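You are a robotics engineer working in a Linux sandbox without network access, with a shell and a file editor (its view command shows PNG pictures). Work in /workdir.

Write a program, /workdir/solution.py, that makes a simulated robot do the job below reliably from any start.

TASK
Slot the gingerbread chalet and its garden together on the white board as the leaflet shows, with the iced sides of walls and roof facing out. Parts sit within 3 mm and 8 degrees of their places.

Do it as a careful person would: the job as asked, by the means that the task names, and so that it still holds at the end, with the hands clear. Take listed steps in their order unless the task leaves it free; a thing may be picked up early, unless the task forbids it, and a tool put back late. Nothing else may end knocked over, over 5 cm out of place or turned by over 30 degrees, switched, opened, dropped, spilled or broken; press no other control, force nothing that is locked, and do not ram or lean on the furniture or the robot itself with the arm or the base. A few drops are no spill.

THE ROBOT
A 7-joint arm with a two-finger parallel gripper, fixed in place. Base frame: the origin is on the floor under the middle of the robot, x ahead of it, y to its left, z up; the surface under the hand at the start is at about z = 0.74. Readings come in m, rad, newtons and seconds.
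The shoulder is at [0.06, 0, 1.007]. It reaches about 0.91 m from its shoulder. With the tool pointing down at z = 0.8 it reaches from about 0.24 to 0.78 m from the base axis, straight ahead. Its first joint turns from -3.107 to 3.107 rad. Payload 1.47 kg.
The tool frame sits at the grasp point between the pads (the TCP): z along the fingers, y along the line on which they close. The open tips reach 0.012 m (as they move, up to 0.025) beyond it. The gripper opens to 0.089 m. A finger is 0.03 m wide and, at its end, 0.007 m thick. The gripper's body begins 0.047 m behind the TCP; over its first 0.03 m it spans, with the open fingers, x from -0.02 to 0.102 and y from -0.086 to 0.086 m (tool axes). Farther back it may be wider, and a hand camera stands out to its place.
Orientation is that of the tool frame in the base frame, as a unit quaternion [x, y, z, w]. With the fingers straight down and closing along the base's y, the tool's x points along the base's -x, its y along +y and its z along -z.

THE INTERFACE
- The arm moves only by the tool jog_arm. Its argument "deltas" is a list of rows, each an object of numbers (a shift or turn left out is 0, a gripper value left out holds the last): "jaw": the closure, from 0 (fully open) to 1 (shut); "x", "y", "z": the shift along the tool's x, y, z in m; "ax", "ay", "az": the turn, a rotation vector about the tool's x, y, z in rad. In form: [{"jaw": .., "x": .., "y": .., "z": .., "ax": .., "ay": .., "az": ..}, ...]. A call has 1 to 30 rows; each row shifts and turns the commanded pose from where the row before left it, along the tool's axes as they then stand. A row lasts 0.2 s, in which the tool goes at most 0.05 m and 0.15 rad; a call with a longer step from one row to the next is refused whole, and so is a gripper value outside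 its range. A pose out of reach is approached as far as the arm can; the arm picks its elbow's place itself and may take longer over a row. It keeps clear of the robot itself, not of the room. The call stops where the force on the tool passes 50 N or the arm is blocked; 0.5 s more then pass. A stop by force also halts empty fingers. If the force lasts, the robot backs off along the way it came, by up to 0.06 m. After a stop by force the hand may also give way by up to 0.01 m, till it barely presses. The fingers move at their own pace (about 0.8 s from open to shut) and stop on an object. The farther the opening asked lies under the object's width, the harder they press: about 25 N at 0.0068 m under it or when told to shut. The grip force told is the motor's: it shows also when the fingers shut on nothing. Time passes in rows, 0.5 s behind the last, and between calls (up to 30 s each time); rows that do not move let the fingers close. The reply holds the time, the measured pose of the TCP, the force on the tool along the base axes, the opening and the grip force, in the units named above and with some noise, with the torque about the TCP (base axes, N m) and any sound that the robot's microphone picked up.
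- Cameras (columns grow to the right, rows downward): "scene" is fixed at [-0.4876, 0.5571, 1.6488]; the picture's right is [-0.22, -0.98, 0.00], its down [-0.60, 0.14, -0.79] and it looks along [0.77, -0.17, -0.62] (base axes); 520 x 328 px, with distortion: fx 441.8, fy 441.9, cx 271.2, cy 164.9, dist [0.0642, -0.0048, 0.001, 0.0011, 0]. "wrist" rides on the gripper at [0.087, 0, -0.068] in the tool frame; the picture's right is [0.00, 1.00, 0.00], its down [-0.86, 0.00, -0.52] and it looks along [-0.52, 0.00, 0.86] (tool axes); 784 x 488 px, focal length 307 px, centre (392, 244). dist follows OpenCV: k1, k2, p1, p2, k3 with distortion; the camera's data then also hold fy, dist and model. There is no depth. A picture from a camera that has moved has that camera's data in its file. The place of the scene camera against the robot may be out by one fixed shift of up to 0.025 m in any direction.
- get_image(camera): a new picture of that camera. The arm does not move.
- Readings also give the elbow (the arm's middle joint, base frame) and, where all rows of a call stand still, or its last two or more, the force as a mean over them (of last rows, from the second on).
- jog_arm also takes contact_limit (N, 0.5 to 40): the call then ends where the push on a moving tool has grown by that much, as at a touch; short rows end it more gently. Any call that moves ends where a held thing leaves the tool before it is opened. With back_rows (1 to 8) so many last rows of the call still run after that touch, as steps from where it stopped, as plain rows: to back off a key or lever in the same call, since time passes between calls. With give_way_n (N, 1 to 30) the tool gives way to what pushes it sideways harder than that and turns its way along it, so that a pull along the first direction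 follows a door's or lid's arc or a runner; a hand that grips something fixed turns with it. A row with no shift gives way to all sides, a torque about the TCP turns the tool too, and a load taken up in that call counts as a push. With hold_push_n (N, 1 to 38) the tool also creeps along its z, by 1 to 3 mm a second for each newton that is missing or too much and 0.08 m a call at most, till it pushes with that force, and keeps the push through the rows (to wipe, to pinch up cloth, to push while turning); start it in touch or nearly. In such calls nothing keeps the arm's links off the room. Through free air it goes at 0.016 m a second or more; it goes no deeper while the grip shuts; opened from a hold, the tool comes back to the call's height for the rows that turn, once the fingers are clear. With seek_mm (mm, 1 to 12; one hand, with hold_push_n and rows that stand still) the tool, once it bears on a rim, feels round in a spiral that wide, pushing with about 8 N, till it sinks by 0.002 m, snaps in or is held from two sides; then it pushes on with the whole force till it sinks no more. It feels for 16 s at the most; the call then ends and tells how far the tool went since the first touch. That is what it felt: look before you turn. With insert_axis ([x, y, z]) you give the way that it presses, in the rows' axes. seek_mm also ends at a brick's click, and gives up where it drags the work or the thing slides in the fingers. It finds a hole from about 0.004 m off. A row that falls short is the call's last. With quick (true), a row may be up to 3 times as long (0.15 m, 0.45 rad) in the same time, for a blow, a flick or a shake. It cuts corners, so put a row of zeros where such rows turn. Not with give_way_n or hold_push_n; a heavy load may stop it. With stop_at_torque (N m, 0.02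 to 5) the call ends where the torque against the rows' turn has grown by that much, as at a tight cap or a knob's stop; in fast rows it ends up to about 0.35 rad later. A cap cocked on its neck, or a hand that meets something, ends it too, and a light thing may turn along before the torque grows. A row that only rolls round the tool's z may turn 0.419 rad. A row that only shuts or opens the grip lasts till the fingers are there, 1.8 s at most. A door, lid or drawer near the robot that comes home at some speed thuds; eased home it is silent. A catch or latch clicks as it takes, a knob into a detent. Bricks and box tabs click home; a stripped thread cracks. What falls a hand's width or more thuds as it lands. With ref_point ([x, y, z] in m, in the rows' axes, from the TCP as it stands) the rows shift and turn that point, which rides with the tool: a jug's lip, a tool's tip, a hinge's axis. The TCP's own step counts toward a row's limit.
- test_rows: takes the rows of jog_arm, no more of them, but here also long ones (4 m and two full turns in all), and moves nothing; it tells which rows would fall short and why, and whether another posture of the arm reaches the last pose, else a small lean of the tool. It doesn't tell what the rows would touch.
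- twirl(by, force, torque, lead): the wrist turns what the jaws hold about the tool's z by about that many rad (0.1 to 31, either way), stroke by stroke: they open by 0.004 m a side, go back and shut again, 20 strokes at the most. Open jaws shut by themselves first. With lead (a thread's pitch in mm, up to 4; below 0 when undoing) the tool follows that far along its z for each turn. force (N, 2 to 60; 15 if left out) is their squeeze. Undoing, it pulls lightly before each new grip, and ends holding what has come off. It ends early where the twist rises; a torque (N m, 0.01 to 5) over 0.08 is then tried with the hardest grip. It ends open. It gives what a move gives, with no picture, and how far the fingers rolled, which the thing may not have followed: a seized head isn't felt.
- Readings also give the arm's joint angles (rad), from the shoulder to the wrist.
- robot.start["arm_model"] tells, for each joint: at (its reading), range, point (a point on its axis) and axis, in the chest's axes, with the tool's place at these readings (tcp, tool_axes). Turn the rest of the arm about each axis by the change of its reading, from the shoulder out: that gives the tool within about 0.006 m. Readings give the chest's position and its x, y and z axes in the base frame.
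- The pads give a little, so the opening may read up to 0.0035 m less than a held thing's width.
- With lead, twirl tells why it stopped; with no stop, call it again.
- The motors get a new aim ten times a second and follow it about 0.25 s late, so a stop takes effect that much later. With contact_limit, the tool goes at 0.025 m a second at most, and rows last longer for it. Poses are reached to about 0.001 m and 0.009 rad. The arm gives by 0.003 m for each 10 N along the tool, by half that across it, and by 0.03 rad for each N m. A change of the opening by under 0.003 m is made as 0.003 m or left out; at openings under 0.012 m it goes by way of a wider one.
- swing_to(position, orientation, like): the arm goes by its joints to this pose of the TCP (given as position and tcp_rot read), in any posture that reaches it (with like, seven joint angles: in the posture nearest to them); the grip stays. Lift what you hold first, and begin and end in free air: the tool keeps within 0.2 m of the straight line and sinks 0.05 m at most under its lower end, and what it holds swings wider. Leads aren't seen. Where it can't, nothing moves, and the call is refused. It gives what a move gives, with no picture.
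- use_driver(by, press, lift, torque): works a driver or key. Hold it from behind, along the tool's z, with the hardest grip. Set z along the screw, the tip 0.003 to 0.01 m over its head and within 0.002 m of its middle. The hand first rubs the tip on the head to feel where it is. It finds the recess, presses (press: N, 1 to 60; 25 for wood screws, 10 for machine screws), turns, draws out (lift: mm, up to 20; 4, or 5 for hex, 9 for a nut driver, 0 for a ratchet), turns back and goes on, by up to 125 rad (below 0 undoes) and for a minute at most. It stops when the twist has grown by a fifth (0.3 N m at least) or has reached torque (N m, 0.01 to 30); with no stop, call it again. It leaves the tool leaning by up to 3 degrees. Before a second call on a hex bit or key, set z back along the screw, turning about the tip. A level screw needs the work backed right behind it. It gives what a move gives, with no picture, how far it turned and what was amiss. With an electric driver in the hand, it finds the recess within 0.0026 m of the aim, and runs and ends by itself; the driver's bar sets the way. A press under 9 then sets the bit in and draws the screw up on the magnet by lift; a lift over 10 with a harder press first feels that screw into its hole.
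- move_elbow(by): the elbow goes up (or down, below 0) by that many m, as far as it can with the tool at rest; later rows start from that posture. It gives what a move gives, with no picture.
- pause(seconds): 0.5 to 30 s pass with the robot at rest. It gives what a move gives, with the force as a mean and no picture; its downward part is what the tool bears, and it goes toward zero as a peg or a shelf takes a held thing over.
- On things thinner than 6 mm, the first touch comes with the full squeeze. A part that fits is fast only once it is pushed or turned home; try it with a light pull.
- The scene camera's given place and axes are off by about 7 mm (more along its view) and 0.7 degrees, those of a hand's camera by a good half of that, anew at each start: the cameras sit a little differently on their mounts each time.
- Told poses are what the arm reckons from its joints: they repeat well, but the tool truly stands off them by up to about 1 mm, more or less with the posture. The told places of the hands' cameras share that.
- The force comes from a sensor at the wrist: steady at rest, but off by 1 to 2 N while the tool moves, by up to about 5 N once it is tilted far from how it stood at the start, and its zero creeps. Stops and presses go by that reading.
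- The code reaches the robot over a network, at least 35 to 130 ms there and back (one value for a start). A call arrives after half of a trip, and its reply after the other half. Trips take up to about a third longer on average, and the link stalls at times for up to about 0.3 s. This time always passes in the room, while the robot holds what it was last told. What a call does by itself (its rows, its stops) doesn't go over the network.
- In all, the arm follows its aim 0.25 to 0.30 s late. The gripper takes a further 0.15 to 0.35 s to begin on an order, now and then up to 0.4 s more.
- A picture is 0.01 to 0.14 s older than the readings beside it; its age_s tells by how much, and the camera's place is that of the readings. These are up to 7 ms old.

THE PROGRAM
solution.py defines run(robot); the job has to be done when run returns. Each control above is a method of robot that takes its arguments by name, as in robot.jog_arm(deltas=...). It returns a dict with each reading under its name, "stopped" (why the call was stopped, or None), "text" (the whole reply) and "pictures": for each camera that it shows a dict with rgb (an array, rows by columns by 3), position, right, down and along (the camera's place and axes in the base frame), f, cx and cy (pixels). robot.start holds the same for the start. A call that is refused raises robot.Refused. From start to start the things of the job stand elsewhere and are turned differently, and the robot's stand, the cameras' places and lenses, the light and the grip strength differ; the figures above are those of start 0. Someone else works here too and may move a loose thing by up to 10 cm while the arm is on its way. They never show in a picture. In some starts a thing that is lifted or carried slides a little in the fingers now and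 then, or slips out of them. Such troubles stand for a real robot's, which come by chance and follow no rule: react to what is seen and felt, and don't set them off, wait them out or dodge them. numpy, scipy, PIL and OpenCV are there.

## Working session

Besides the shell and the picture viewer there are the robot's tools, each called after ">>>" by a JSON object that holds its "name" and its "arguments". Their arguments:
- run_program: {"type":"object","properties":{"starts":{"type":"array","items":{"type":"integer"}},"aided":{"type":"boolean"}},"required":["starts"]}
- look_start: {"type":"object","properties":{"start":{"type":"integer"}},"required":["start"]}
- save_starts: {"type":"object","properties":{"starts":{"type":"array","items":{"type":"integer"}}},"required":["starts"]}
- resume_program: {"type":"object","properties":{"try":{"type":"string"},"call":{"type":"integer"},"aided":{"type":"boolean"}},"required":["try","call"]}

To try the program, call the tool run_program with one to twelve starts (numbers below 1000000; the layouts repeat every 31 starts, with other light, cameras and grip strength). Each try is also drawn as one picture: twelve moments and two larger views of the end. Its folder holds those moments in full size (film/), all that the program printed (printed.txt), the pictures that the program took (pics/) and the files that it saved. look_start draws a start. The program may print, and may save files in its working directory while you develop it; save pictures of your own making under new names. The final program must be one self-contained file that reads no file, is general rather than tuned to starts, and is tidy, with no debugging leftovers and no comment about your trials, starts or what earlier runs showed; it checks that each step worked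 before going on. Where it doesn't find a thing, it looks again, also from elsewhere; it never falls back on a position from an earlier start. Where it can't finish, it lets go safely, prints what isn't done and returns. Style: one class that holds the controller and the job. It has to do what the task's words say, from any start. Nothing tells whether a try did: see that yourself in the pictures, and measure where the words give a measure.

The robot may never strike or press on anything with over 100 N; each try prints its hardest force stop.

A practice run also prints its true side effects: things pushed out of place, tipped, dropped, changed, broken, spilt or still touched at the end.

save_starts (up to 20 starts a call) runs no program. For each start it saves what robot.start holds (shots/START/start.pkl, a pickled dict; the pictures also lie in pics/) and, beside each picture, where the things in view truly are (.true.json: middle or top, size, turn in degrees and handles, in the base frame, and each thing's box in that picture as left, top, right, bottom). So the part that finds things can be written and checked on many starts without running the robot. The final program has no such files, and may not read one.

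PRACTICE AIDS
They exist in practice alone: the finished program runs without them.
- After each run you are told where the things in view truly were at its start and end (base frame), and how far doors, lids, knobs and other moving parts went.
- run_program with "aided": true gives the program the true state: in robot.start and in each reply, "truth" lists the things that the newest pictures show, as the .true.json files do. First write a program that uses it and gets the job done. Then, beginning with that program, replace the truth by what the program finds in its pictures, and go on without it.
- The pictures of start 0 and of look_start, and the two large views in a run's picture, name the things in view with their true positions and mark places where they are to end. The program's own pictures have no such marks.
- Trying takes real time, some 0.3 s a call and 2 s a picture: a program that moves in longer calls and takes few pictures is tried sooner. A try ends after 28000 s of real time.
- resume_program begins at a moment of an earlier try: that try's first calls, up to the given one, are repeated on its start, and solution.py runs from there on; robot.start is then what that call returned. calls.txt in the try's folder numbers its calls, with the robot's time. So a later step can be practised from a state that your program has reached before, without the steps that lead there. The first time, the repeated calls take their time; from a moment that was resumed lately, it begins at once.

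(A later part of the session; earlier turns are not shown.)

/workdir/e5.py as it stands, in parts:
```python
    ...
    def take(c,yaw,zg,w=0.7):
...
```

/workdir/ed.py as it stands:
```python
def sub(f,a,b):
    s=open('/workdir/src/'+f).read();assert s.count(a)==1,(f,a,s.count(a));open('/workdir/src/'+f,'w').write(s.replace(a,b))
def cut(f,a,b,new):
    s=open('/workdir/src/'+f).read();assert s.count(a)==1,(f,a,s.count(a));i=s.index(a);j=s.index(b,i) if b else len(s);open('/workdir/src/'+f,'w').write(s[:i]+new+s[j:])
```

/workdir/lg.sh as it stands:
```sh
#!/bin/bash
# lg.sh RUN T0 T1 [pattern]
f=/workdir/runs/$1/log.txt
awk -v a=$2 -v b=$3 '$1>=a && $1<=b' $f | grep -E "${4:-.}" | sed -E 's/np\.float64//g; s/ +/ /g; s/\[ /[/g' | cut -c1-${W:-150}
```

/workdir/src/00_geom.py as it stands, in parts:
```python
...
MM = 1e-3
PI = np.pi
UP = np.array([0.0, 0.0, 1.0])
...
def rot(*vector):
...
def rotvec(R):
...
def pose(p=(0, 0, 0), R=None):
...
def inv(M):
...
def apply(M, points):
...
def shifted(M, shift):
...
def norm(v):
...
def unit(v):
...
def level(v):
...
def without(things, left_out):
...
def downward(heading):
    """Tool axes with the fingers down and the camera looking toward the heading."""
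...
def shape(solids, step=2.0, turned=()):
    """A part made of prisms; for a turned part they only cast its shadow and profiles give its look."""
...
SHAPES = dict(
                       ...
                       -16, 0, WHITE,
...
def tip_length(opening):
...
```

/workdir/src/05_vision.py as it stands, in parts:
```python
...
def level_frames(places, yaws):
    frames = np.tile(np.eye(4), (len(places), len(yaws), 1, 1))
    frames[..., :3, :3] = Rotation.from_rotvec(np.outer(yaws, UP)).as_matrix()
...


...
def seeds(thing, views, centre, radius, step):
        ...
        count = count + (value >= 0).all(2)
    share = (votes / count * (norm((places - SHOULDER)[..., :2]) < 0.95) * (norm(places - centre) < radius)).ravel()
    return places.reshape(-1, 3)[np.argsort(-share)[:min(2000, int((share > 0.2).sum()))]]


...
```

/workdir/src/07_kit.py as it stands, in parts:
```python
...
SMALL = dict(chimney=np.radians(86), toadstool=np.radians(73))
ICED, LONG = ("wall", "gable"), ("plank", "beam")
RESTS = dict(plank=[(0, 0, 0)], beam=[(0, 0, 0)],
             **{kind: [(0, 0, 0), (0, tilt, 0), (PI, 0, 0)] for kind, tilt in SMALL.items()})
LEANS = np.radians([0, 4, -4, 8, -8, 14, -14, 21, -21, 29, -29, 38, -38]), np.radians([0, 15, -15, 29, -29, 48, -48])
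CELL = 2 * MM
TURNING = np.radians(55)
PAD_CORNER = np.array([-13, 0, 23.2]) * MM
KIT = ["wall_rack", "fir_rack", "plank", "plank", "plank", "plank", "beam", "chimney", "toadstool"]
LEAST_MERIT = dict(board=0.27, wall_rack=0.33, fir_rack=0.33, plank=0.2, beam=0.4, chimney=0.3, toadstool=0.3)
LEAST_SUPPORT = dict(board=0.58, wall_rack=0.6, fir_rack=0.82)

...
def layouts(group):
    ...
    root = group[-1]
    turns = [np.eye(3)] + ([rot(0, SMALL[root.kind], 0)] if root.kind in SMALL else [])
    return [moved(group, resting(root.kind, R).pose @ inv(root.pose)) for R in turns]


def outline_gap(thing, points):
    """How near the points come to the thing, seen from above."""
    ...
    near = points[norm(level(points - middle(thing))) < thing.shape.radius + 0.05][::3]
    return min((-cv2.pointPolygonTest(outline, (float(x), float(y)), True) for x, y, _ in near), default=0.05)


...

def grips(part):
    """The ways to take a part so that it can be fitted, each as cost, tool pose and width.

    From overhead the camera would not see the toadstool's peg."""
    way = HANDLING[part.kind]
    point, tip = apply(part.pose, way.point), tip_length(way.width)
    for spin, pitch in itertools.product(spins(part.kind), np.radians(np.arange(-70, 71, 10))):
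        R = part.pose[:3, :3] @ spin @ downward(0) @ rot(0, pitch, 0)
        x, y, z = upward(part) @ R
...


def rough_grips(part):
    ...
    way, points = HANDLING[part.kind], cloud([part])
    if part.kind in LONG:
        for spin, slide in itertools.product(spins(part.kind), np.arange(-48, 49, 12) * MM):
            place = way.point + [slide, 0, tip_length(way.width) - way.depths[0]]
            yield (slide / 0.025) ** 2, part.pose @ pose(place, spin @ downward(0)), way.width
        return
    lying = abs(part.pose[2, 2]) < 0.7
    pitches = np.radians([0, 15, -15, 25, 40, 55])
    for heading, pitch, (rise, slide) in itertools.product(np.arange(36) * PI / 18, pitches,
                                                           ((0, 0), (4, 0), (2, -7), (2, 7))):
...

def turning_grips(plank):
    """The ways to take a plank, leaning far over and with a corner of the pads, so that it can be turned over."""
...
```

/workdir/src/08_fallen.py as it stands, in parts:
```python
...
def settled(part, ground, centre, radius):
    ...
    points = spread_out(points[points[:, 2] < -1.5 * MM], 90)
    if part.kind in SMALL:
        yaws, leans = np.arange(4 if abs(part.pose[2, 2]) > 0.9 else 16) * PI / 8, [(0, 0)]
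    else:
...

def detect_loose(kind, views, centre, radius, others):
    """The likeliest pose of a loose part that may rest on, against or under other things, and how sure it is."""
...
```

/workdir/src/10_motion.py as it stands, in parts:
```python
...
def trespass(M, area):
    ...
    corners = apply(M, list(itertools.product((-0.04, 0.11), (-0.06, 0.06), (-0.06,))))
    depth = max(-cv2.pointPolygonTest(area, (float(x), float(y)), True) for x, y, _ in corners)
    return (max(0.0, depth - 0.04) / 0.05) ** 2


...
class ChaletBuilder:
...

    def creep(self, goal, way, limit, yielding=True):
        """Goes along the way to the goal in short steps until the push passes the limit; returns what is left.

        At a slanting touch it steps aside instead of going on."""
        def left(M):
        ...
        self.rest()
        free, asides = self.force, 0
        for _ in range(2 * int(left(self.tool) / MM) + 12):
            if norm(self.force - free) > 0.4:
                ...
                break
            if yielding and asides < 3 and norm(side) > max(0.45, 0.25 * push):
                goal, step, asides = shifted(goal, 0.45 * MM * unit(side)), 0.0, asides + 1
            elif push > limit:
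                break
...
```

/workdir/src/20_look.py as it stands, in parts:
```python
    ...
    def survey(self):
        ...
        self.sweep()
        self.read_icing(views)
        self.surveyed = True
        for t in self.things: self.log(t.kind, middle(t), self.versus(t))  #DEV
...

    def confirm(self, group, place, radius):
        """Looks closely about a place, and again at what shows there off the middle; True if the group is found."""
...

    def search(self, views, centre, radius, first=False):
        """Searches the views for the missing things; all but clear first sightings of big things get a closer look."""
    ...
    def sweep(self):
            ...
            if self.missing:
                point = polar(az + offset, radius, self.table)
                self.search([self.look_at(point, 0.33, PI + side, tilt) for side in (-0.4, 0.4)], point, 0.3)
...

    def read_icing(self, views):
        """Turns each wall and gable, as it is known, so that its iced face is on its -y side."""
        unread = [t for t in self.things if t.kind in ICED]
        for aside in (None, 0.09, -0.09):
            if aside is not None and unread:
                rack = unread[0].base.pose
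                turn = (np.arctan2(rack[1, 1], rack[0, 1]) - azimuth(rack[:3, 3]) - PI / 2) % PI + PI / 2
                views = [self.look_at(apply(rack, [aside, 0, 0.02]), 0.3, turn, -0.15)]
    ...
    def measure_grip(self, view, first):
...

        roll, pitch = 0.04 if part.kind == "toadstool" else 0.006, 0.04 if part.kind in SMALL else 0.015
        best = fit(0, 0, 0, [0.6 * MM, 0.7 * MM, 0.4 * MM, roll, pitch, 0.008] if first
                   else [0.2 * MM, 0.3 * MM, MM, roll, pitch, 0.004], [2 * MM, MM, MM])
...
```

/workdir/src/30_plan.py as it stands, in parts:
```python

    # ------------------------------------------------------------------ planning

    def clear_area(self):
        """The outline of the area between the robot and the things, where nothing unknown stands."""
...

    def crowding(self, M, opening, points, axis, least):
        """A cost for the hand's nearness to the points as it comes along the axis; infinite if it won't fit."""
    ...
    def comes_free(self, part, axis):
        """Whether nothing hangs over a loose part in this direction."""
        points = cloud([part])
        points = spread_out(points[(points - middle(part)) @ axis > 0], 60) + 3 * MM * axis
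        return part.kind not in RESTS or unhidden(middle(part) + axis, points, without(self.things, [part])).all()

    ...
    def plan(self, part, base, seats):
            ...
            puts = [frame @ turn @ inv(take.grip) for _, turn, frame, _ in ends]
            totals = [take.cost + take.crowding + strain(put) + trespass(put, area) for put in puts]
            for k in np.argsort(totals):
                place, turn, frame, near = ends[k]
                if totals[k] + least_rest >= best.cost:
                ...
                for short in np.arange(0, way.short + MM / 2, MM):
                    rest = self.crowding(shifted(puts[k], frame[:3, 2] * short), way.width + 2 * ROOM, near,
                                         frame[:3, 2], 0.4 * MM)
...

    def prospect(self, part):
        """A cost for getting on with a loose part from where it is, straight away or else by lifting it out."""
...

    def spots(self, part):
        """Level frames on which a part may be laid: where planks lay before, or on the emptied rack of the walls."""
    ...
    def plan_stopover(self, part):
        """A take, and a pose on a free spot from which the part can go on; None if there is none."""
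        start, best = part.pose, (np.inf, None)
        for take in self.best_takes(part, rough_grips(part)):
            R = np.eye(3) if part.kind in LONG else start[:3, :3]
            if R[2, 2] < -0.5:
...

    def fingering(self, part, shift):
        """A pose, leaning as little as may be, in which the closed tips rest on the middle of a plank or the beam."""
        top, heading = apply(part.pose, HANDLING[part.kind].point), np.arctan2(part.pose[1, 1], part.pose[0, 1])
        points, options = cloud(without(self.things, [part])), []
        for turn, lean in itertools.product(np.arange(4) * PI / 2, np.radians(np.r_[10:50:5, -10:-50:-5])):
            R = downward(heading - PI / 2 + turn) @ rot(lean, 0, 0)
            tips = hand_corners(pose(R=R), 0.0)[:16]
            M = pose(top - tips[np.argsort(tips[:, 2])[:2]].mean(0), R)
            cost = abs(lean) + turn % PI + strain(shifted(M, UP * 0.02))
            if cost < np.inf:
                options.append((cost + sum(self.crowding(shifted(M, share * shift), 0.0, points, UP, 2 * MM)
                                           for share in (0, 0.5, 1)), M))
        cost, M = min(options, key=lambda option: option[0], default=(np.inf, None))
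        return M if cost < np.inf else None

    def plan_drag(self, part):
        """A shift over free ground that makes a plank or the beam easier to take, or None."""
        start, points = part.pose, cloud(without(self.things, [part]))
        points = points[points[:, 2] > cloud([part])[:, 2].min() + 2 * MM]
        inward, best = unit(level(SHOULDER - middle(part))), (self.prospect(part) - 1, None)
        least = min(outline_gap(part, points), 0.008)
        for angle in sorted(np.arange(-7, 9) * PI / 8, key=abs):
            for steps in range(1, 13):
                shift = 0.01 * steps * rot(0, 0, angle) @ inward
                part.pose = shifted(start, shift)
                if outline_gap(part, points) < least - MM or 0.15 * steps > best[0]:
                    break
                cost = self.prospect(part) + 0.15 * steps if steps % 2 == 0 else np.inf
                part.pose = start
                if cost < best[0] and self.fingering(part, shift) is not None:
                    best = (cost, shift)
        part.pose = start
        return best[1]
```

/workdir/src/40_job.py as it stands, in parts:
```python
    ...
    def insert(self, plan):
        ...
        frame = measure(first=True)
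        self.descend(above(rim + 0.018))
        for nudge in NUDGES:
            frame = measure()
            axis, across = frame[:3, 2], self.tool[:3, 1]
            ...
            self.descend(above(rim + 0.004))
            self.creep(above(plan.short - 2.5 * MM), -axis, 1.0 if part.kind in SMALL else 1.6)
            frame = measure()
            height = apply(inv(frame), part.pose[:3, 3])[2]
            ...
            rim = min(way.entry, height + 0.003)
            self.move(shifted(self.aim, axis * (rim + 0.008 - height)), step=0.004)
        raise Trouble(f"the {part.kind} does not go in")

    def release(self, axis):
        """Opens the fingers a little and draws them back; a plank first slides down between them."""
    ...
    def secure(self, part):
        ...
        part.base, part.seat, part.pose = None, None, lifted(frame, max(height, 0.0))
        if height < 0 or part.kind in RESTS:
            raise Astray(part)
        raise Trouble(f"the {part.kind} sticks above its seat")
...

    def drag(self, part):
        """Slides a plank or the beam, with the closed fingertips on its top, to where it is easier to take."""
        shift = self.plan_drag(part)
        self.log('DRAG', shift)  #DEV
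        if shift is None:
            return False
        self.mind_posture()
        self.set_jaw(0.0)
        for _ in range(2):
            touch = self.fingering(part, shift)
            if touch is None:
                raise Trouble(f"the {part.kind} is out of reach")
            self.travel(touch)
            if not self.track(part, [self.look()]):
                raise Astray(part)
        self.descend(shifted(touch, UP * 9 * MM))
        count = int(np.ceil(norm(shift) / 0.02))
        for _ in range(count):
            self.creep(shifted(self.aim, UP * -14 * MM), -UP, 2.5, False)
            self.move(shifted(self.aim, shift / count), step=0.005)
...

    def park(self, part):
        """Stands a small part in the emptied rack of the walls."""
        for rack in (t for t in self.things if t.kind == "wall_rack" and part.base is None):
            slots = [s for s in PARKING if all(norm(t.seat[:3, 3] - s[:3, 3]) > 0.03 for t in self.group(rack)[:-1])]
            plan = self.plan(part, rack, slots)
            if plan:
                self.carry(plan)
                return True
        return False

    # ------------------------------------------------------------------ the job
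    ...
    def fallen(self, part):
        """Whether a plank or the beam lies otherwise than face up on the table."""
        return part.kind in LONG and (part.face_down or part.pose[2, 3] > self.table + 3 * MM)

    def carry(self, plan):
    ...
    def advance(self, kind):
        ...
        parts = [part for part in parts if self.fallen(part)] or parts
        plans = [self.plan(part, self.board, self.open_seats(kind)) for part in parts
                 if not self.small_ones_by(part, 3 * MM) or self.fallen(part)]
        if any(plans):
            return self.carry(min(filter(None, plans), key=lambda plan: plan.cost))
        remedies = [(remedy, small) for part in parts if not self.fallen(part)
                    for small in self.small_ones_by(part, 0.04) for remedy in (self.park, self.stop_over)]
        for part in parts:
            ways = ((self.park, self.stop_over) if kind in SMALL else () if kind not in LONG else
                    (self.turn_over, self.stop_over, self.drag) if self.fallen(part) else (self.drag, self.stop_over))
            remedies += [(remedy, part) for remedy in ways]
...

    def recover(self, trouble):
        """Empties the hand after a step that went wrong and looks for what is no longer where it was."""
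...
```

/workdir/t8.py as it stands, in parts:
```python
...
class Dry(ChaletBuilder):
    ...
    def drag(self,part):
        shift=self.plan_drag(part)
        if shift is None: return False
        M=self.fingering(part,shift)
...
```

```bash
cd /workdir && W=230 ./lg.sh 028_start4 1047 1095 'swung|POSTURE|EARLY|search' | head -40; W=200 ./lg.sh 028_start7 1290 1400 'misfit|DOWN' | tail -13; grep -c . runs/028_start4/calls.txt; grep -i "refus" runs/028_start4/calls.txt | head -3 | cut -c1-300
```

```text
1047.8 swung [1.99 -0.2 0. 1.96 0. 1.39 0. ] [1.98 -0.2 0. 1.96 -0. 1.39 0. ] [-0.11 0.38 1.07]
1047.8 POSTURE [1.98 -0.2 0. 1.96 -0. 1.39 0. ]
1072.3 swung [0.45 0.29 1.95 2.23 -0.61 1.4 0.82] [0.05 0.86 2.44 2.3 -0.77 1.41 1.03] [-0.11 0.33 1.07]
1072.3 swung [0.85 -0.14 1.46 2.16 -0.46 1.4 0.62] [0.05 0.86 2.44 2.3 -0.77 1.41 1.03] [-0.11 0.33 1.07]
1072.3 swung [1.25 -0.35 0.97 2.09 -0.31 1.4 0.41] [0.05 0.86 2.44 2.3 -0.77 1.41 1.03] [-0.11 0.33 1.07]
1072.3 swung [1.65 -0.34 0.49 2.03 -0.15 1.39 0.21] [0.05 0.86 2.44 2.3 -0.77 1.41 1.03] [-0.11 0.33 1.07]
1072.3 swung [2.05 -0.2 0. 1.96 0. 1.39 0. ] [0.05 0.86 2.44 2.3 -0.77 1.41 1.03] [-0.11 0.33 1.07]
1072.3 POSTURE [0.05 0.86 2.44 2.3 -0.77 1.41 1.03]
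1075.3 search chimney 0.43 [0.06 0.5 0.75]
1078.8 swung [0.58 0.47 1.86 2.23 -0.63 1.42 0.24] [0.58 0.46 1.86 2.22 -0.62 1.42 0.23] [-0.15 0.31 0.93]
1078.8 swung [0.96 -0. 1.4 2.16 -0.48 1.42 0.18] [0.58 0.46 1.86 2.22 -0.62 1.42 0.23] [-0.15 0.31 0.93]
1078.8 swung [1.34 -0.26 0.93 2.09 -0.32 1.41 0.12] [0.58 0.46 1.86 2.22 -0.62 1.42 0.23] [-0.15 0.31 0.93]
1078.8 swung [1.71 -0.3 0.47 2.03 -0.16 1.4 0.06] [0.58 0.46 1.86 2.22 -0.62 1.42 0.23] [-0.15 0.31 0.93]
1078.8 swung [2.09 -0.2 0. 1.96 0. 1.39 0. ] [0.58 0.46 1.86 2.22 -0.62 1.42 0.23] [-0.15 0.31 0.93]
1078.8 POSTURE [0.58 0.46 1.86 2.22 -0.62 1.42 0.23]
1087.2 swung [0.62 0.07 0.94 1.75 -0.14 1.41 1.21] [0.63 0.06 0.93 1.75 -0.14 1.41 1.21] [0.1 0.48 1.05]
1088.4 swung [0.9 -0.02 0.62 1.82 -0.1 1.4 0.81] [0.6 -0.03 0.92 1.82 -0.08 1.4 0.8 ] [0.1 0.46 1.05]
1089.8 swung [1.19 -0.11 0.31 1.89 -0.05 1.4 0.4 ] [1.15 -0.11 0.35 1.89 -0.04 1.4 0.4 ] [0.1 0.44 1.06]
1091.0 swung [1.47 -0.2 0. 1.96 0. 1.39 0. ] [1.42 -0.2 0.04 1.96 0.01 1.39 -0.01] [0.1 0.42 1.07]
1091.0 POSTURE [1.42 -0.2 0.04 1.96 0.01 1.39 -0.01]
1346.8 DOWN toadstool [0. 0.] 0.16 short 0.0
1350.1 misfit toadstool [0.33 0.05 0.15 13.94 5.18 0.19] 42 [0.91, 0.91, 0.89, 0.22] err [0.4 1. 0.2] tilt 0 yaw 38.0
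1363.3 misfit red_fir [0.25 0.14 -0.42 -1.61 -2.05 -3.33] 231 [0.94, 0.94, 0.95, 0.6] err [-0.1 0.7 1. ] tilt 0 yaw -145.0
1363.3 misfit white_fir [0.35 -0.53 1.09 -17.99 -2.89 -2.96] 529 [0.9, 0.91, 0.9, 0.91, 0.56, 0.46, 0.44, 0.4, 0.34, 0.32] err [-0.6 0.5 -0.3] tilt 1 yaw 125.0
1363.3 misfit red_fir [0.1 -0.32 0.77 -3.53 8.96 -1.49] 495 [0.91, 0.91, 0.91, 0.89] err [0.4 0.4 0.2] tilt 0 yaw -145.0
1363.3 misfit white_fir [-0.26 0. -0.19 -4.28 1.62 9.73] 312 [0.84, 0.84, 0.85, 0.83, 0.41, 0.4, 0.39, 0.25, 0.34, 0.31] err [-0.1 0.7 0.5] tilt 0 yaw 125.0
1363.3 misfit plank [-0.24 -1.13 -0.19 -9.31 -1.16 1.17] 341 [0.96, 0.96, 0.41, 0.47] err [0.3 0.2 0.4] tilt 28 yaw -145.0
1363.3 misfit plank [0.01 0.65 0.28 4.47 -1.53 -0.27] 464 [0.96, 0.95, 0.91, 0.48] err [-1. 0.4 -0. ] tilt 28 yaw 35.0
1363.3 misfit plank [-0.09 0.18 -0.03 0.6 -1.56 -0.91] 620 [0.9, 0.9, 0.8, 0.76] err [-0.1 0.1 0.2] tilt 28 yaw 35.0
1363.3 misfit plank [-0.32 -0.69 -0.2 -10.25 -0.17 0.08] 515 [0.93, 0.93, 0.84, 0.72] err [0.4 0.5 0.4] tilt 28 yaw -145.0
1363.3 misfit beam [-0.29 -0.09 -0.07 -0.31 0.45 -1.49] 582 [0.96, 0.96, 0.85, 0.73] err [-0.8 0.9 0.5] tilt 0 yaw 35.0
1363.3 misfit toadstool [5.000e-02 -1.000e-02 1.830e+00 -1.790e+00 1.369e+01 -2.100e-01] 79 [0.87, 0.88, 0.83, 0.84] err [0.3 1.1 0.2] tilt 0 yaw 38.0
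1363.3 misfit chimney [0.03 -0.12 0.15 -1.31 -3.11 6.69] 412 [0.96, 0.97, 0.97, 0.63] err [0.2 -0.1 -0.5] tilt 0 yaw -145.0
1933
```

```bash
cd /workdir && cp -r src src_ctx7a && python3 - <<'E'
exec(open('ed.py').read())
sub('07_kit.py','''ICED, LONG = ("wall", "gable"), ("plank", "beam")
RESTS = dict(plank=[(0, 0, 0)], beam=[(0, 0, 0)],
             **{kind: [(0, 0, 0), (0, tilt, 0), (PI, 0, 0)] for kind, tilt in SMALL.items()})
LEANS = np.radians([0, 4, -4, 8, -8, 14, -14, 21, -21, 29, -29, 38, -38]), np.radians([0, 15, -15, 29, -29, 48, -48])
''','''ICED, LONG, FIRS = ("wall", "gable"), ("plank", "beam"), ("red_fir", "white_fir")
RESTS = {**{kind: [(0, 0, 0)] for kind in LONG}, **{kind: [(PI / 2, 0, 0)] for kind in FIRS},
         **{kind: [(0, 0, 0), (0, tilt, 0), (PI, 0, 0)] for kind, tilt in SMALL.items()}}
LEANS = np.radians([0, 15, -15, 29, -29, 48, -48, 4, -4, 8, -8, 21, -21, 38, -38])
''')
sub('07_kit.py','''LEAST_MERIT = dict(board=0.27, wall_rack=0.33, fir_rack=0.33, plank=0.2, beam=0.4, chimney=0.3, toadstool=0.3)
''','''LEAST_MERIT = dict(board=0.27, wall_rack=0.33, fir_rack=0.33, wall=0.2, gable=0.2, plank=0.2, beam=0.4, chimney=0.3,
                   red_fir=0.3, white_fir=0.3, toadstool=0.3)
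''')
sub('07_kit.py','''    turns = [np.eye(3)] + ([rot(0, SMALL[root.kind], 0)] if root.kind in SMALL else [])
    return [moved(group, resting(root.kind, R).pose @ inv(root.pose)) for R in turns]
''','''    return [moved(group, resting(root.kind, rot(turn)).pose @ inv(root.pose))
            for turn in RESTS.get(root.kind, [(0, 0, 0)])[:2]]
''')
sub('07_kit.py','''def grips(part):
''','''def edge_grips(fir, slants):
    """The ways to take a fir that lies flat by the tips of its middle branches, with a corner of the pads."""
    for spin, side, slant in itertools.product(spins(fir.kind), (-1, 1), np.radians(slants)):
        R = rot(-slant, 0, 0) @ downward(-side * PI / 2)
        corner = np.array([0, -1.6, 23 + np.clip(4.6 * np.tan(slant) - 7, 0, 23)]) * MM
        M = fir.pose @ pose(R=spin) @ pose(corner - R @ [side * 15.2 * MM, 0, tip_length(BRANCHES)], R)
        if M[2, 2] < -0.45:
            yield 2 + 6 * (slant - 0.8) ** 2 * (slant < 1.2), M, BRANCHES


def grips(part):
''')
sub('07_kit.py','''    way = HANDLING[part.kind]
    point, tip = apply''','''    way = HANDLING[part.kind]
    if part.kind in FIRS and part.pose[2, 2] < 0.7:
        yield from edge_grips(part, (30, 38, 46, 54, 62))
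    point, tip = apply''')
sub('07_kit.py','''    if part.kind in LONG:
        for spin, slide in itertools.product(spins(part.kind), np.arange(-48, 49, 12) * MM):
            place = way.point + [slide, 0, tip_length(way.width) - way.depths[0]]
            yield (slide / 0.025) ** 2, part.pose @ pose(place, spin @ downward(0)), way.width
        return
''','''    if part.kind in FIRS:
        yield from edge_grips(part, (90, 75, 60, 45, 30))
    elif part.kind in LONG:
        for spin, slide in itertools.product(spins(part.kind), np.arange(-48, 49, 12) * MM):
            place = way.point + [slide, 0, tip_length(way.width) - way.depths[0]]
            yield (slide / 0.025) ** 2, part.pose @ pose(place, spin @ downward(0)), way.width
    if part.kind not in SMALL:
        return
''')
sub('07_kit.py','''CELL = 2 * MM
''','''CELL, BRANCHES = 2 * MM, 39 * MM
''')
cut('08_fallen.py','''    if part.kind in SMALL:
        yaws, leans''','''    frames = np.tile''','''    if part.kind in LONG:
        yaws, leans = np.arange(48) * PI / 48, itertools.product(LEANS, LEANS[:7])
    elif abs(part.pose[2, 2]) < 0.9:
        yaws, leans = np.arange(0, 2 * PI, 0.007 / part.shape.radius), itertools.product(LEANS[:5], repeat=2)
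    else:
        yaws, leans = np.arange(4) * PI / 8, [(0, 0)]
    leans = sorted(leans, key=norm)
''')
cut('08_fallen.py','def detect_loose',None,'''def likely_frames(kind, views, centre, radius, others):
    """Pairs of a part given about its middle and a frame in which the colours suggest that it has come to rest."""
    near = [t for t in others if norm(level(middle(t) - centre)) < radius + t.shape.radius + SHAPES[kind].radius]
    low = [t for t in near if cloud([t])[:, 2].max() < centre[2] + 0.035]
    for turn, ground in itertools.product(RESTS.get(kind, []), [near, low][len(low) == len(near):]):
        part = thing_of(kind, pose(-rot(turn) @ SHAPES[kind].middle, rot(turn)))
        frames = settled(part, ground, centre, radius)
        score = colour_scores(probes([part], 70, 5 * MM), frames, views)
        for _ in range(12):
            frame = frames[score.argmax()]
            if score.max() < 0.05:
                break
            score[(norm(frames[:, :3, 3] - frame[:3, 3]) < 7 * MM) & (abs(frames[:, :3, 0] @ frame[:3, 0]) > 0.95)] = 0
            yield part, frame


def detect_loose(kind, views, centre, radius, others, slots):
    """How sure the likeliest pose of a part is, and the part there; it may rest on other things or in a slot."""
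    shown, best = [discounting(view, others) for view in views], (0.0, None)
    upright = thing_of(kind, pose(-SHAPES[kind].middle))
    starts = [(upright, slot @ inv(upright.pose)) for slot in slots]
    for part, frame in starts + list(likely_frames(kind, shown, centre, radius, others)):
        fit = fit_loose(part, frame, views, others)
        things = moved([part], fit.frame)
        enough = min(1.0, merit(things, shown, others, fit) / (0.5 * LEAST_MERIT[kind]))
        if enough * fit.support / 0.72 > best[0] and not any(same(things[0], t) for t in others):
            best = (enough * fit.support / 0.72, things)
    return best
''')
cut('20_look.py','    def confirm(','    def search(','''    def free_slots(self, kind):
        """The racks, each with its slots in which a part of this kind could be stood."""
        for rack in (t for t in self.things if t.kind == ("fir_rack" if kind in FIRS else "wall_rack")):
            slots = PARKING if kind in SMALL else [seat(*at) for part, *at in RACKS[rack.kind] if part == kind]
            yield rack, [s for s in slots if all(norm(t.seat[:3, 3] - s[:3, 3]) > 0.03 for t in self.group(rack)[:-1])]

    def find_part(self, part, views, place, radius):
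        """How sure the views are of a missing part near a place, and the part there; it may have slid into a slot."""
        bases = [*self.free_slots(part.kind), (self.board, self.open_seats(part.kind))] if self.surveyed else []
        slots = [(base, s) for base, seats in bases for s in seats if norm(apply(base.pose, s[:3, 3]) - place) < 0.2]
        score, things = detect_loose(part.kind, views, place, radius, self.things, [base.pose @ s for base, s in slots])
        part.base, part.seat = None, None
        if score > 1:
            part.face_down = part.kind == "plank" and not icing_on(things[0], 1, views, self.things)[1]
            self.log('  face down', part.face_down, getattr(icing_on, 'last', 0))  #DEV
            for base, s in slots:
                off = inv(base.pose @ s) @ things[0].pose
                if norm(off[:3, 3]) < 2.2 * MM and off[2, 2] > 0.997 and not part.face_down:
                    part.base, part.seat = base, inv(base.pose) @ things[0].pose if base is not self.board else s
        return score, things

    def confirm(self, group, place, radius):
        """Looks closely about a place, and again at what shows there off the middle; True if the group is found."""
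        root = group[-1]
        for last in (False, True):
            place = np.r_[place[:2], self.table]
            views = self.close_views(place + UP * 0.02)
            if root.kind in HANDLING:
                score, things = self.find_part(root, views, place, radius)
            else:
                score, things = (self.candidates(group, views, place, radius) + [(0.0, None)])[0]
            self.log('  confirm', root.kind, score, things and middle(things[-1]), things and things[-1].pose[2, :3], things and self.versus(things[-1]), root.base and root.base.kind)  #DEV
            centred = last or score < 0.4 or norm(level(middle(things[-1]) - place)) < 0.04
            if score > 1 and (centred or root.kind not in SMALL):
                self.adopt(group, things)
                self.read_icing([root], views)
                return True
            if centred:
                return False
            place, radius = middle(things[-1]), 0.04

''')
sub('20_look.py','''    def read_icing(self, views):
        """Turns each wall and gable, as it is known, so that its iced face is on its -y side."""
        unread = [t for t in self.things if t.kind in ICED]
''','''    def read_icing(self, parts, views):
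        """Turns each wall and gable in the rack, as it is known, so that its iced face is on its -y side."""
        unread = [t for t in parts if t.kind in ICED and t.base is not self.board]
''')
sub('20_look.py',"                rack = unread[0].base.pose\n","                rack = (unread[0].base or unread[0]).pose\n")
sub('20_look.py',"        self.read_icing(views)\n","        self.read_icing(self.things, views)\n")
sub('20_look.py',"point = polar(az + offset, radius, self.table)","point = polar(np.clip(az + offset, -1.7, 1.7), radius, self.table)")
sub('05_vision.py',"< 0.95) * (norm(places - centre)","< 0.91) * (norm(places - centre)")
sub('30_plan.py','''        return part.kind not in RESTS or unhidden(''','''        return unhidden(''')
sub('30_plan.py','"""Whether nothing hangs over a loose part in this direction."""','"""Whether nothing hangs over a part in this direction."""')
sub('30_plan.py','''            totals = [take.cost + take.crowding + strain(put) + trespass(put, area) for put in puts]
''','''            totals = [take.cost + take.crowding + strain(put) + trespass(put, area)
                      + 2 * (base is not self.board and steep(take)) * abs(put[:3, 1] @ base.pose[:3, 0]) for put in puts]
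''')
sub('30_plan.py',"frame[:3, 2] * short), way.width + 2 * ROOM, near,","frame[:3, 2] * short), take.width + 2 * ROOM, near,")
sub('07_kit.py','''def turning_grips(''','''def steep(take):
    """Whether a small part would be seen so much from the side that its distance is hard to tell."""
    return take.part.kind in SMALL and take.grip[2, 2] > -0.9


def turning_grips(''')
sub('10_motion.py','''        free, asides = self.force, 0
''','''        free, asides, first = self.force, 0, goal[:3, 3]
''')
sub('10_motion.py','''            if yielding and asides < 3 and norm(side) > max(0.45, 0.25 * push):
                goal, step, asides = shifted(goal, 0.45 * MM * unit(side)), 0.0, asides + 1
''','''            aside = shifted(goal, 0.45 * MM * unit(side))
            if asides < 3 and norm(side) > max(0.45, 0.25 * push) and norm(aside[:3, 3] - first) < leeway:
                goal, step, asides = aside, 0.0, asides + 1
''')
sub('10_motion.py',"def creep(self, goal, way, limit, yielding=True):","def creep(self, goal, way, limit, leeway=0.0):")
sub('10_motion.py',"At a slanting touch it steps aside instead of going on.","At a slanting touch it steps aside, within the leeway, instead of going on.")
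s=open('src/40_job.py').read()
import re
s=re.sub(r'(self\.creep\(.*), False\)',r'\1)',s);open('src/40_job.py','w').write(s)
sub('40_job.py','''            self.creep(above(plan.short - 2.5 * MM), -axis, 1.0 if part.kind in SMALL else 1.6)
''','''            self.creep(above(plan.short - 2.5 * MM), -axis, *((1.0, 2 * MM) if part.kind in SMALL else (1.6, 3.5 * MM)))
''')
sub('40_job.py','''        self.descend(above(rim + 0.018))
''','''        self.descend(above(rim + 0.018))
        grip = self.grip
''')
sub('40_job.py','''(rim + 0.008 - height)), step=0.004)
''','''(rim + 0.008 - height)), step=0.004)
            if norm(rotvec(inv(grip) @ self.grip)) > 0.2:
                break
''')
sub('40_job.py','''        if height < 0 or part.kind in RESTS:
''','''        if height < 0 or part.kind in SMALL or part.kind in LONG:
''')
cut('40_job.py','    def park(','    # -----','''    def park(self, part):
        """Stands a loose part in a free slot of a rack."""
        for rack, slots in self.free_slots(part.kind):
            plan = self.plan(part, rack, slots) if part.base is None else None
            if plan:
                self.carry(plan)
                return True
        return False

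''')
sub('40_job.py','''        """Whether a plank or the beam lies otherwise than face up on the table."""
        return part.kind in LONG and (part.face_down or part.pose[2, 3] > self.table + 3 * MM)
''','''        """Whether a big part is neither in a rack nor flat and face up on the table."""
        if part.kind in LONG:
            return part.face_down or part.pose[2, 3] > self.table + 3 * MM
        return part.base is None and part.kind not in SMALL
''')
sub('40_job.py','''        if any(plans):
            return self.carry(min(filter(None, plans), key=lambda plan: plan.cost))
''','''        if any(plans):
            best = min(filter(None, plans), key=lambda plan: plan.cost)
            return (steep(best.take) and self.park(best.take.part)) or self.carry(best)
''')
sub('40_job.py','''            ways = ((self.park, self.stop_over) if kind in SMALL else () if kind not in LONG else
''','''            ways = ((self.park, self.stop_over) if kind not in LONG else
''')
sub('20_look.py','''        roll, pitch = 0.04 if part.kind == "toadstool" else 0.006, 0.04 if part.kind in SMALL else 0.015
''','''        by_edges = self.opening > 2 * HANDLING[part.kind].width
        roll = 0.04 if part.kind == "toadstool" or by_edges else 0.006
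        pitch = 0.04 if part.kind in SMALL or by_edges else 0.015
''')
sub('20_look.py',"0.4 * MM, roll, pitch, 0.008] if first","0.4 * MM, roll, pitch, 0.008 + 0.03 * by_edges] if first")
E
grep -n "creep(" src/*.py | cut -c1-170; grep -n "RESTS" src/*.py | cut -c1-150
```

```text
src/10_motion.py:153:    def creep(self, goal, way, limit, leeway=0.0):
src/40_job.py:51:        if self.creep(goal, -axis, 1.5) > 0.5 * MM:
src/40_job.py:89:            self.creep(above(plan.short - 2.5 * MM), -axis, *((1.0, 2 * MM) if part.kind in SMALL else (1.6, 3.5 * MM)))
src/40_job.py:119:        felt = self.creep(shifted(goal, -axis * 4.5 * MM), -axis, 2.5) - 4.5 * MM
src/40_job.py:155:        self.creep(shifted(goal, -UP * 3 * MM), -UP, 0.5)
src/40_job.py:186:            self.creep(shifted(self.aim, UP * -14 * MM), -UP, 2.5)
src/40_job.py:361:                self.creep(shifted(self.aim, UP * (self.table - self.aim[2, 3])), -UP, 1.0)
src/07_kit.py:24:RESTS = {**{kind: [(0, 0, 0)] for kind in LONG}, **{kind: [(PI / 2, 0, 0)] for kind in FIRS},
src/07_kit.py:87:            for turn in RESTS.get(root.kind, [(0, 0, 0)])[:2]]
src/08_fallen.py:57:    for turn, ground in itertools.product(RESTS.get(kind, []), [near, low][len(low) == len(near):]):
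src/40_job.py:165:        places = [origin.pose] + [spot @ lying for spot in self.spots(part)] * int(part.kind in RESTS)
```

```bash
cd /workdir && python3 - <<'E'
exec(open('ed.py').read())
sub('07_kit.py',"R @ [side * 15.2 * MM, 0,","R @ [-side * 15.2 * MM, 0,")
sub('20_look.py',"base, inv(base.pose) @ things[0].pose if base is not self.board else s","base, s")
E
cat exp.sh; cat > e16.py <<'E'


class Tester(ChaletBuilder):
    """Opens the fingers on the way, to practise the recovery."""
    DROPS = dict(plank=(0, 2), beam=(0,), chimney=(0,), red_fir=(0,), white_fir=(1,), toadstool=(0,))

    def carry(self, plan):
        if not hasattr(self, 'done_drops'):
            self.done_drops = []
            self.rng = np.random.default_rng(int(self.board.pose[0, 3] * 1e6))
        kind = plan.take.part.kind
        key = (kind, sum(t.kind == kind and t.base is self.board for t in self.things))
        self.to_drop = plan.base is self.board and key[1] in self.DROPS.get(kind, ()) and key not in self.done_drops and key
        return super().carry(plan)

    def travel(self, goal, roughly=False):
        if self.held is not None and getattr(self, 'to_drop', None):
            self.done_drops.append(self.to_drop)
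            self.to_drop = None
            path = self.route(goal, self.safe_height(goal))
            k = int(self.rng.integers(0, len(path)))
            self.move(*path[:k + 1])
            width = self.opening
            self.set_jaw(width + 0.006)
            self.set_jaw(width - 0.002)
            self.log('DROP', self.held.kind, k, len(path), self.tool[:3, 3])
            raise Trouble('test drop')
        return super().travel(goal, roughly)

    def sweep(self):
        self.sweeps = getattr(self, 'sweeps', 0) + bool(self.missing)
        if self.sweeps < 3:
            super().sweep()

    def assemble(self):
        left = []
        for name, kind, seats in STEPS:
            self.sweeps = 0
            if not self.persist(lambda: self.advance(kind),
                                lambda: not any(place is other for place in seats for other in self.open_seats(kind))):
                left.append(name)
                self.log('GAVEUP', name)
                self.missing = []
                if kind in LONG:
                    self.skip = ('plank', 'beam', 'chimney')
                if kind == 'red_fir':
                    self.skip = ('white_fir',)
        return left

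    def open_seats(self, kind):
        return [] if kind in getattr(self, 'skip', ()) else super().open_seats(kind)


def run(robot):
    Tester(robot).build()
E
cat > t21.py <<'E'
exec(open('/workdir/t8.py').read().split("if __name__")[0])
rng=np.random.default_rng(0)
for k in map(int,sys.argv[1:]):
  for kind in FIRS:
    b=scene(k);ALL=STEPS[:]
    STEPS[:]=ALL[:6 if kind=='red_fir' else 7];b.assemble();STEPS[:]=ALL;b.line=f'{k} {kind}: '
    f=[t for t in b.things if t.kind==kind][0];a=rng.uniform(0,7)
    f.base=f.seat=None
    spot=apply(b.board.pose,[0,-.07,0]) if rng.random()<.5 else b.vacant[1][:3,3]
    f.pose=pose(spot,rot(0,0,a))@resting(kind,rot(PI/2,0,0)).pose;t0=time.time()
    try:
        for _ in range(4):
            if f.base is not b.board: b.advance(kind)
    except Trouble as e: b.line+='FAIL'
    print(b.line,f'{spot[2]:.2f} [{time.time()-t0:.0f}s]',flush=True)
E
(python3 t21.py 0 2 4 6 8 10 > /tmp/a.txt 2>&1 &) ; python3 t21.py 1 3 5 7 9 25; sleep 10; cat /tmp/a.txt
```

```text
#!/bin/bash
cd /workdir; cat src/*.py $1 > solution.py; python3 -c "import ast;ast.parse(open('solution.py').read())"
1 red_fir: FAIL 0.76 [0s]
1 white_fir: FAIL 0.76 [0s]
3 red_fir: re 72.1/p52  0.74 [0s]
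3 white_fir: /p44. 0.74 [0s]
5 red_fir: re 16.1/p60  0.74 [0s]
5 white_fir: FAIL 0.76 [0s]
7 red_fir: FAIL 0.76 [0s]
7 white_fir: FAIL 0.76 [0s]
9 red_fir: re 25.3/p60  0.74 [0s]
9 white_fir: FAIL 0.76 [0s]
25 red_fir: FAIL 0.76 [0s]
25 white_fir: wh 10.8/p28  0.74 [0s]
0 red_fir: FAIL 0.76 [0s]
0 white_fir: FAIL 0.76 [0s]
2 red_fir: re 7.1/p36  0.74 [0s]
2 white_fir: wh 111.3/p52  0.74 [0s]
4 red_fir: re 19.1/p60  0.74 [0s]
4 white_fir: FAIL 0.76 [0s]
6 red_fir: FAIL 0.76 [0s]
6 white_fir: FAIL 0.76 [0s]
8 red_fir: re 27.5/p60  0.74 [0s]
8 white_fir: FAIL 0.76 [0s]
10 red_fir: FAIL 0.76 [0s]
10 white_fir: wh 11.1/p28  0.74 [0s]
```

```bash
cd /workdir && python3 - <<'E'
exec(open('ed.py').read())
sub('30_plan.py','''            totals = [take.cost + take.crowding + strain(put) + trespass(put, area)
                      + 2 * (base is not self.board and steep(take)) * abs(put[:3, 1] @ base.pose[:3, 0]) for put in puts]
''','''            totals = [take.cost + take.crowding + strain(put) + trespass(put, area)
                      + steep(take) * (6 if base is self.board else 2 * abs(put[:3, 1] @ base.pose[:3, 0])) for put in puts]
''')
cut('30_plan.py','    def prospect(','    def spots(','''    def plan_parking(self, part):
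        """The best way to stand a loose part in a free slot of a rack, or None."""
        return cheapest(self.plan(part, rack, slots) for rack, slots in self.free_slots(part.kind)
                        if slots and part.base is None)

    def plan_onward(self, part):
        """The best way to take a part to its seat, or else to a rack, out of which it comes more easily."""
        direct = self.plan(part, self.board, self.open_seats(part.kind))
        parking = self.plan_parking(part) if direct is None or direct.cost > 4 else None
        if parking:
            parking.cost += 4
        return cheapest([direct, parking])

    def prospect(self, part):
        """A cost for getting on with a loose part from where it is, straight away or else by lifting it out."""
        if part.face_down:
            ways = [take.cost + take.crowding for take in self.takes(part, turning_grips(part))]
        else:
            ways = [plan.cost for plan in [self.plan_onward(part)] if plan]
        ways = ways or [25 + take.cost + take.crowding for take in itertools.islice(self.takes(part, rough_grips(part)), 1)]
        return min(ways, default=np.inf)

''')
sub('30_plan.py','''        start, best = part.pose, (np.inf, None)
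''','''        start, onward = part.pose, self.plan_onward(part)
        best = (onward.cost - 2 if onward else np.inf, None)
''')
sub('30_plan.py','''        for take in self.best_takes(part, rough_grips(part)):
''','''        for take in self.best_takes(part, rough_grips(part))[:1 if onward else None]:
''')
cut('30_plan.py','    def fingering(','    def plan_drag','''    def fingering(self, part, shift):
        """A pose, leaning as little as may be, in which the closed tips rest on the middle of a lying part."""
        skin, points, options = cloud([part]), cloud(without(self.things, [part])), []
        top = np.r_[middle(part)[:2], skin[norm(level(skin - middle(part))) < 8 * MM, 2].max()]
        yaw = np.arctan2(part.pose[1, 0] - part.pose[0, 1], part.pose[0, 0] + part.pose[1, 1])
        points = points[norm(points - top) < 0.32]
        for turn, lean in itertools.product(np.arange(8) * PI / 4, np.radians(np.r_[10:55:5, -10:-55:-5])):
            R = downward(yaw + turn) @ rot(lean, 0, 0)
            tips = hand_corners(pose(R=R), 0.0)[:16]
            M = pose(top - tips[np.argsort(tips[:, 2])[:2]].mean(0), R)
            options.append((abs(lean) + 1.5 * abs(np.sin(turn)) + strain(shifted(M, UP * 0.02)), M))
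        best = (np.inf, None)
        for cost, M in sorted(options, key=lambda option: option[0]):
            for share, axis in ((0, -M[:3, 2]), (0.5, -M[:3, 2]), (1, UP)):
                if cost < best[0]:
                    cost += self.crowding(shifted(M, share * shift), 0.0, points, axis, 2 * MM)
            best = min(best, (cost, M), key=lambda option: option[0])
        return best[1]

''')
cut('30_plan.py','    def plan_drag',None,'''    def plan_drag(self, part):
        """A shift over free ground, among the other things, that makes a lying part easier to take; or None."""
        start, points, heights = part.pose, cloud(without(self.things, [part])), cloud([part])[:, 2]
        points = points[(points[:, 2] > heights.min() + 2 * MM) & (points[:, 2] < heights.max() + 4 * MM)]
        inward, best = unit(level(SHOULDER - middle(part))), (self.prospect(part) - 1, None)
        least, ground = min(outline_gap(part, points), 0.008), self.outline_with([])
        for angle in sorted(np.arange(-7, 9) * PI / 8, key=abs):
            for steps in range(1, 13):
                shift = 0.01 * steps * rot(0, 0, angle) @ inward
                part.pose = shifted(start, shift)
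                if outline_gap(part, points) < least - MM or beyond(ground, middle(part)) > 0 or 0.15 * steps > best[0]:
                    break
                cost = self.prospect(part) + 0.15 * steps if steps % 2 == 0 else np.inf
                part.pose = start
                if cost < best[0] and self.fingering(part, shift) is not None:
                    best = (cost, shift)
        part.pose = start
        return best[1]
''')
cut('10_motion.py','''

    # ------------------------------------------------------------------ planning''',None,'\n') if 'planning' in open('src/10_motion.py').read() else None
cut('30_plan.py','    def clear_area(','    def crowding','''    def outline_with(self, extra):
        """The outline, seen from above, round the things, the places where planks lay and some extra points."""
        points = np.vstack([cloud(self.things)[::5], *extra] + [spot[:3, 3] for spot in self.vacant])
        return cv2.convexHull(points[:, :2].astype(np.float32))

    def clear_area(self):
        """The area between the robot and the things, where nothing unknown stands."""
        return self.outline_with([SHOULDER])

''')
sub('10_motion.py','''    depth = max(-cv2.pointPolygonTest(area, (float(x), float(y)), True) for x, y, _ in corners)
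    return (max(0.0, depth - 0.04) / 0.05) ** 2
''','''    return (max(0.0, *(beyond(area, corner) - 0.04 for corner in corners)) / 0.05) ** 2


def cheapest(plans):
    return min(filter(None, plans), key=lambda plan: plan.cost, default=None)
''')
sub('07_kit.py','''def outline_gap(''','''def beyond(outline, point):
    """How far a point lies outside an outline, seen from above; below zero inside it."""
    return -cv2.pointPolygonTest(outline, (float(point[0]), float(point[1])), True)


def outline_gap(''')
sub('07_kit.py',"min((-cv2.pointPolygonTest(outline, (float(x), float(y)), True) for x, y, _ in near), default=0.05)","min((beyond(outline, point) for point in near), default=0.05)")
cut('40_job.py','    def park(','    # -----','''    def park(self, part):
        """Stands a loose part in a free slot of a rack."""
        plan = self.plan_parking(part)
        if plan:
            self.carry(plan)
        return plan is not None

''')
cut('40_job.py','        plans = [self.plan(part, self.board, self.open_seats(kind)) for part in parts','    def recover','''        plan = cheapest(self.plan_onward(part) for part in parts if self.fallen(part) or not self.small_ones_by(part, 3 * MM))
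        remedies = [(remedy, small) for part in parts if not self.fallen(part)
                    for small in self.small_ones_by(part, 0.04) for remedy in (self.park, self.stop_over)]
        for part in parts:
            flat = kind in LONG and not self.fallen(part)
            ways = (self.drag, self.stop_over) if flat else (self.turn_over, self.stop_over, self.drag)
            remedies += [(remedy, part) for remedy in ways if part.base is None]
        if (plan is None or plan.cost > 11) and any(remedy(part) for remedy, part in remedies):
            return
        if plan is None:
            raise Astray(parts[0])
        self.carry(plan)

''')
cut('40_job.py','    def drag(','        count = int','''    def drag(self, part):
        """Slides a lying part, with the closed fingertips on its top, to where it is easier to take."""
        shift = self.plan_drag(part) if part.kind in LONG or abs(part.pose[2, 2]) < 0.5 else None
        self.log('DRAG', shift)  #DEV
        if shift is None:
            return False
        self.mind_posture()
        self.set_jaw(0.0)
        for measured in (False, True):
            touch = self.fingering(part, shift)
            if touch is None:
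                raise Trouble(f"the {part.kind} is out of reach")
            self.travel(lifted(touch, -SLANT))
            self.descend(lifted(touch, -SLANT))
            if not measured and not self.track(part, [self.look()]):
                raise Astray(part)
        self.descend(lifted(shifted(touch, UP * 4 * MM), -6 * MM))
        self.descend(shifted(touch, UP * 5 * MM))
''')
s=open('t8.py').read()
s=s.replace("        shift=self.plan_drag(part)\n","        shift=self.plan_drag(part) if part.kind in LONG or abs(part.pose[2, 2]) < 0.5 else None\n")
open('t8.py','w').write(s)
E
(python3 t21.py 0 2 4 6 8 10 > /tmp/a.txt 2>&1 &) ; timeout 560 python3 t21.py 1 3 5 7 9 25; sleep 10; cat /tmp/a.txt
```

```text
1 red_fir: DRAG:re 120/l30 STOP:re 2.0+0.6/w39 re 14.7/p60  0.76 [17s]
1 white_fir: DRAG:wh 80/l40 /p44. 0.76 [5s]
3 red_fir: STOP:re 2.1+0.0/w39 PARK:re 9.7/p60 ./p10. 0.74 [3s]
3 white_fir: /p44. 0.74 [0s]
5 red_fir: PARK:re 8.8/p60 .. 0.74 [0s]
5 white_fir: DRAG:wh 20/l30 STOP:wh 30.8+0.7/w39/p30 /p44. 0.76 [8s]
7 red_fir: DRAG:re 120/l30 re 4.6/p36  0.76 [6s]
7 white_fir: DRAG:wh 80/l30 STOP:wh 2.0+0.0/w39 PARK:wh 12.9/p60 . 0.76 [83s]
9 red_fir: STOP:re 2.0+0.0/w39 re 18.4/p60  0.74 [8s]
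9 white_fir: DRAG:wh 40/l35 STOP:wh 4.3+0.1/w39/p15 /p44. 0.76 [11s]
25 red_fir: DRAG:re 60/l45 STOP:re 2.0+0.6/w39 PARK:re 8.0/p60 . 0.76 [10s]
25 white_fir: wh 10.8/p28  0.74 [0s]
0 red_fir: DRAG:re 100/l35 PARK:re 8.8/p60 ./p10. 0.76 [6s]
0 white_fir: DRAG:wh 80/l35 /p52. 0.76 [8s]
2 red_fir: re 7.1/p36  0.74 [0s]
2 white_fir: STOP:wh 2.7+0.1/w39/p15 STOP:wh 2.1+0.0/w39 STOP:wh 2.4+0.0/w39 STOP:wh 2.1+0.0/w39  0.74 [69s]
4 red_fir: PARK:re 7.5/p60 ./p10. 0.74 [0s]
4 white_fir: DRAG:wh 20/l35 STOP:wh 8.2+0.4/w39/p15 /p44. 0.76 [12s]
6 red_fir: DRAG:re 120/l35 STOP:re 3.7+0.1/w39/p15 PARK:re 8.0/p60 . 0.76 [8s]
6 white_fir: DRAG:wh 120/l30 /p60. 0.76 [11s]
8 red_fir: STOP:re 2.0+0.0/w39 PARK:re 11.0/p60 . 0.74 [6s]
8 white_fir: DRAG:wh 100/l35 STOP:wh 2.0+0.5/w39 /p44. 0.76 [12s]
10 red_fir: DRAG:re 20/l50 PARK:re 11.8/p60 . 0.76 [12s]
10 white_fir: STOP:wh 2.5+0.1/w39/p15 /p52. 0.74 [9s]
```

```bash
cd /workdir && (python3 t8.py $(seq 0 2 30) > /tmp/a.txt 2>&1; python3 t19.py $(seq 0 2 26) > /tmp/c.txt 2>&1 ) & cd /workdir; python3 t8.py $(seq 1 2 29) > /tmp/b.txt 2>&1; python3 t19.py $(seq 1 2 25) > /tmp/d.txt 2>&1; wait; cat /tmp/a.txt /tmp/b.txt | sort -n | grep -E "FAIL|DRAG|STOP|p[3-6]|Err|PARK.*PARK"; cat /tmp/c.txt /tmp/d.txt | sort -n | sed 's/n861 r[0-9.]* //'
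```

```text
2: ...../p20..pl 4.6/p20 DRAG:be 120/l30 .ch 0.0 ....to 0.8/p10  [4s]
3: .......STOP:ch 0.0+0.0/w21 ..PARK:ch 8.2/p56 ch 0.0 ./p10...PARK:to 4.3 to 2.9/p10  [10s]
4: .......PARK:to 0.0 ..STOP:ch 0.3+0.0/w23 PARK:ch 8.2/p56 ch 0.0 ./p10...to 3.1/p10  [10s]
7: ...../p20..PARK:to 0.0 pl 4.9/p20 /p20.STOP:ch 1.0+1.6/w21 PARK:ch 8.2/p56 ch 0.0 ./p10...to 0.8/p10  [8s]
8: .......PARK:ch 0.0 ./p10.ch 0.0 ....to 5.8/p53  [1s]
9: ....PARK:ch 0.6 ...PARK:to 5.9/p23 ..ch 0.0 ./p20../p10.to 3.2/p10  [8s]
21: ........DRAG:be 60/l15 .ch 0.0 ....PARK:to 4.1 to 5.1/p10  [15s]
22: .......PARK:ch 5.1/p56 ..ch 0.0 ....to 3.5/p10  [7s]
25: .........STOP:ch 4.6+0.2/w39/p15 PARK:ch 8.5/p56 ch 0.0 ./p20...to 0.8/p10  [6s]
27: .......PARK:ch 0.0 ..ch 0.0 ....PARK:to 4.2 to 4.1/p10  [14s]
30: .......DRAG:pl 60/l30 pl 4.0/p10 /p20.ch 0.3 ./p20../p10.to 3.3/p10  [6s]
0 pl t29: [40. 25. 80.] pl 7.0/p37/slant  [0s]
1 pl t0: [90. 84.  2.] STOP:pl 4.7+0.0/w31/p4 . [3s]
2 be t0: [106.  69.  14.] STOP:be 4.0+0.0/w18 . [0s]
4 to t73: [ 13. -85.   9.] STOP:to 1.7+0.0/w25/p25 to 2.9/p63  [4s]
5 pl t30: [40. 26. 80.] pl 4.9/p31/slant  [0s]
6 pl t180: [116.  21.   3.] DRAG:pl 80/l10 TURN 1.4+0.0 z0.74 . [2s]
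7 be t21: [ 2. 25. 94.] /p20/slant. [0s]
8 ch t86: [56. 26. 19.] FAIL the chimney is not where it was [2s]
9 to t73: [  53. -121.   -7.] STOP:to 1.5+0.0/w25 to 2.6/p63  [4s]
10 pl t145: [81. 24. 41.] TURN 1.3+1.0 z0.76 . [0s]
11 pl t146: [155.  24.  -5.] STOP:pl 2.1+1.5/w31/p4 . [0s]
12 pl t147: [159. -32.   1.] TURN 2.0+0.0 z0.74 . [0s]
13 pl t168: [144.  79.  10.] /p12. [0s]
14 ch t86: [-21.  29.  10.] FAIL the chimney is not where it was [33s]
15 to t0: [ 36. -72.  12.] to 1.8/p10  [0s]
16 pl t29: [40. 25. 80.] DRAG:pl 60/l10 pl 4.5/p33/slant  [0s]
17 pl t30: [-42.  25.  80.] pl 7.3/p38/slant  [0s]
18 be t180: [113.  84.   5.] /p10. [0s]
20 to t73: [ 16. -70.   9.] STOP:to 3.4+0.3/w25/p15 to 3.3/p63  [6s]
21 pl t180: [88. 27.  3.] DRAG:pl 120/l10 TURN 3.1+0.0 z0.74 ... [1s]
22 pl t180: [-78.  24.   3.] DRAG:pl 80/l15 TURN 1.3+0.4 z0.74 .. [1s]
23 pl t180: [99. 72. 12.] TURN 11.5+0.0 z0.74 . [0s]
24 pl t52: [38. 25. 78.] DRAG:pl 20/l10 /p55/slant. [0s]
25 ch t86: [ 18. -37.   9.] DRAG:ch 80/l30 PARK:ch 7.6/p56 ch 0.0  [12s]
26 to t0: [ 36. -71.  11.] to 1.4/p10  [0s]
```

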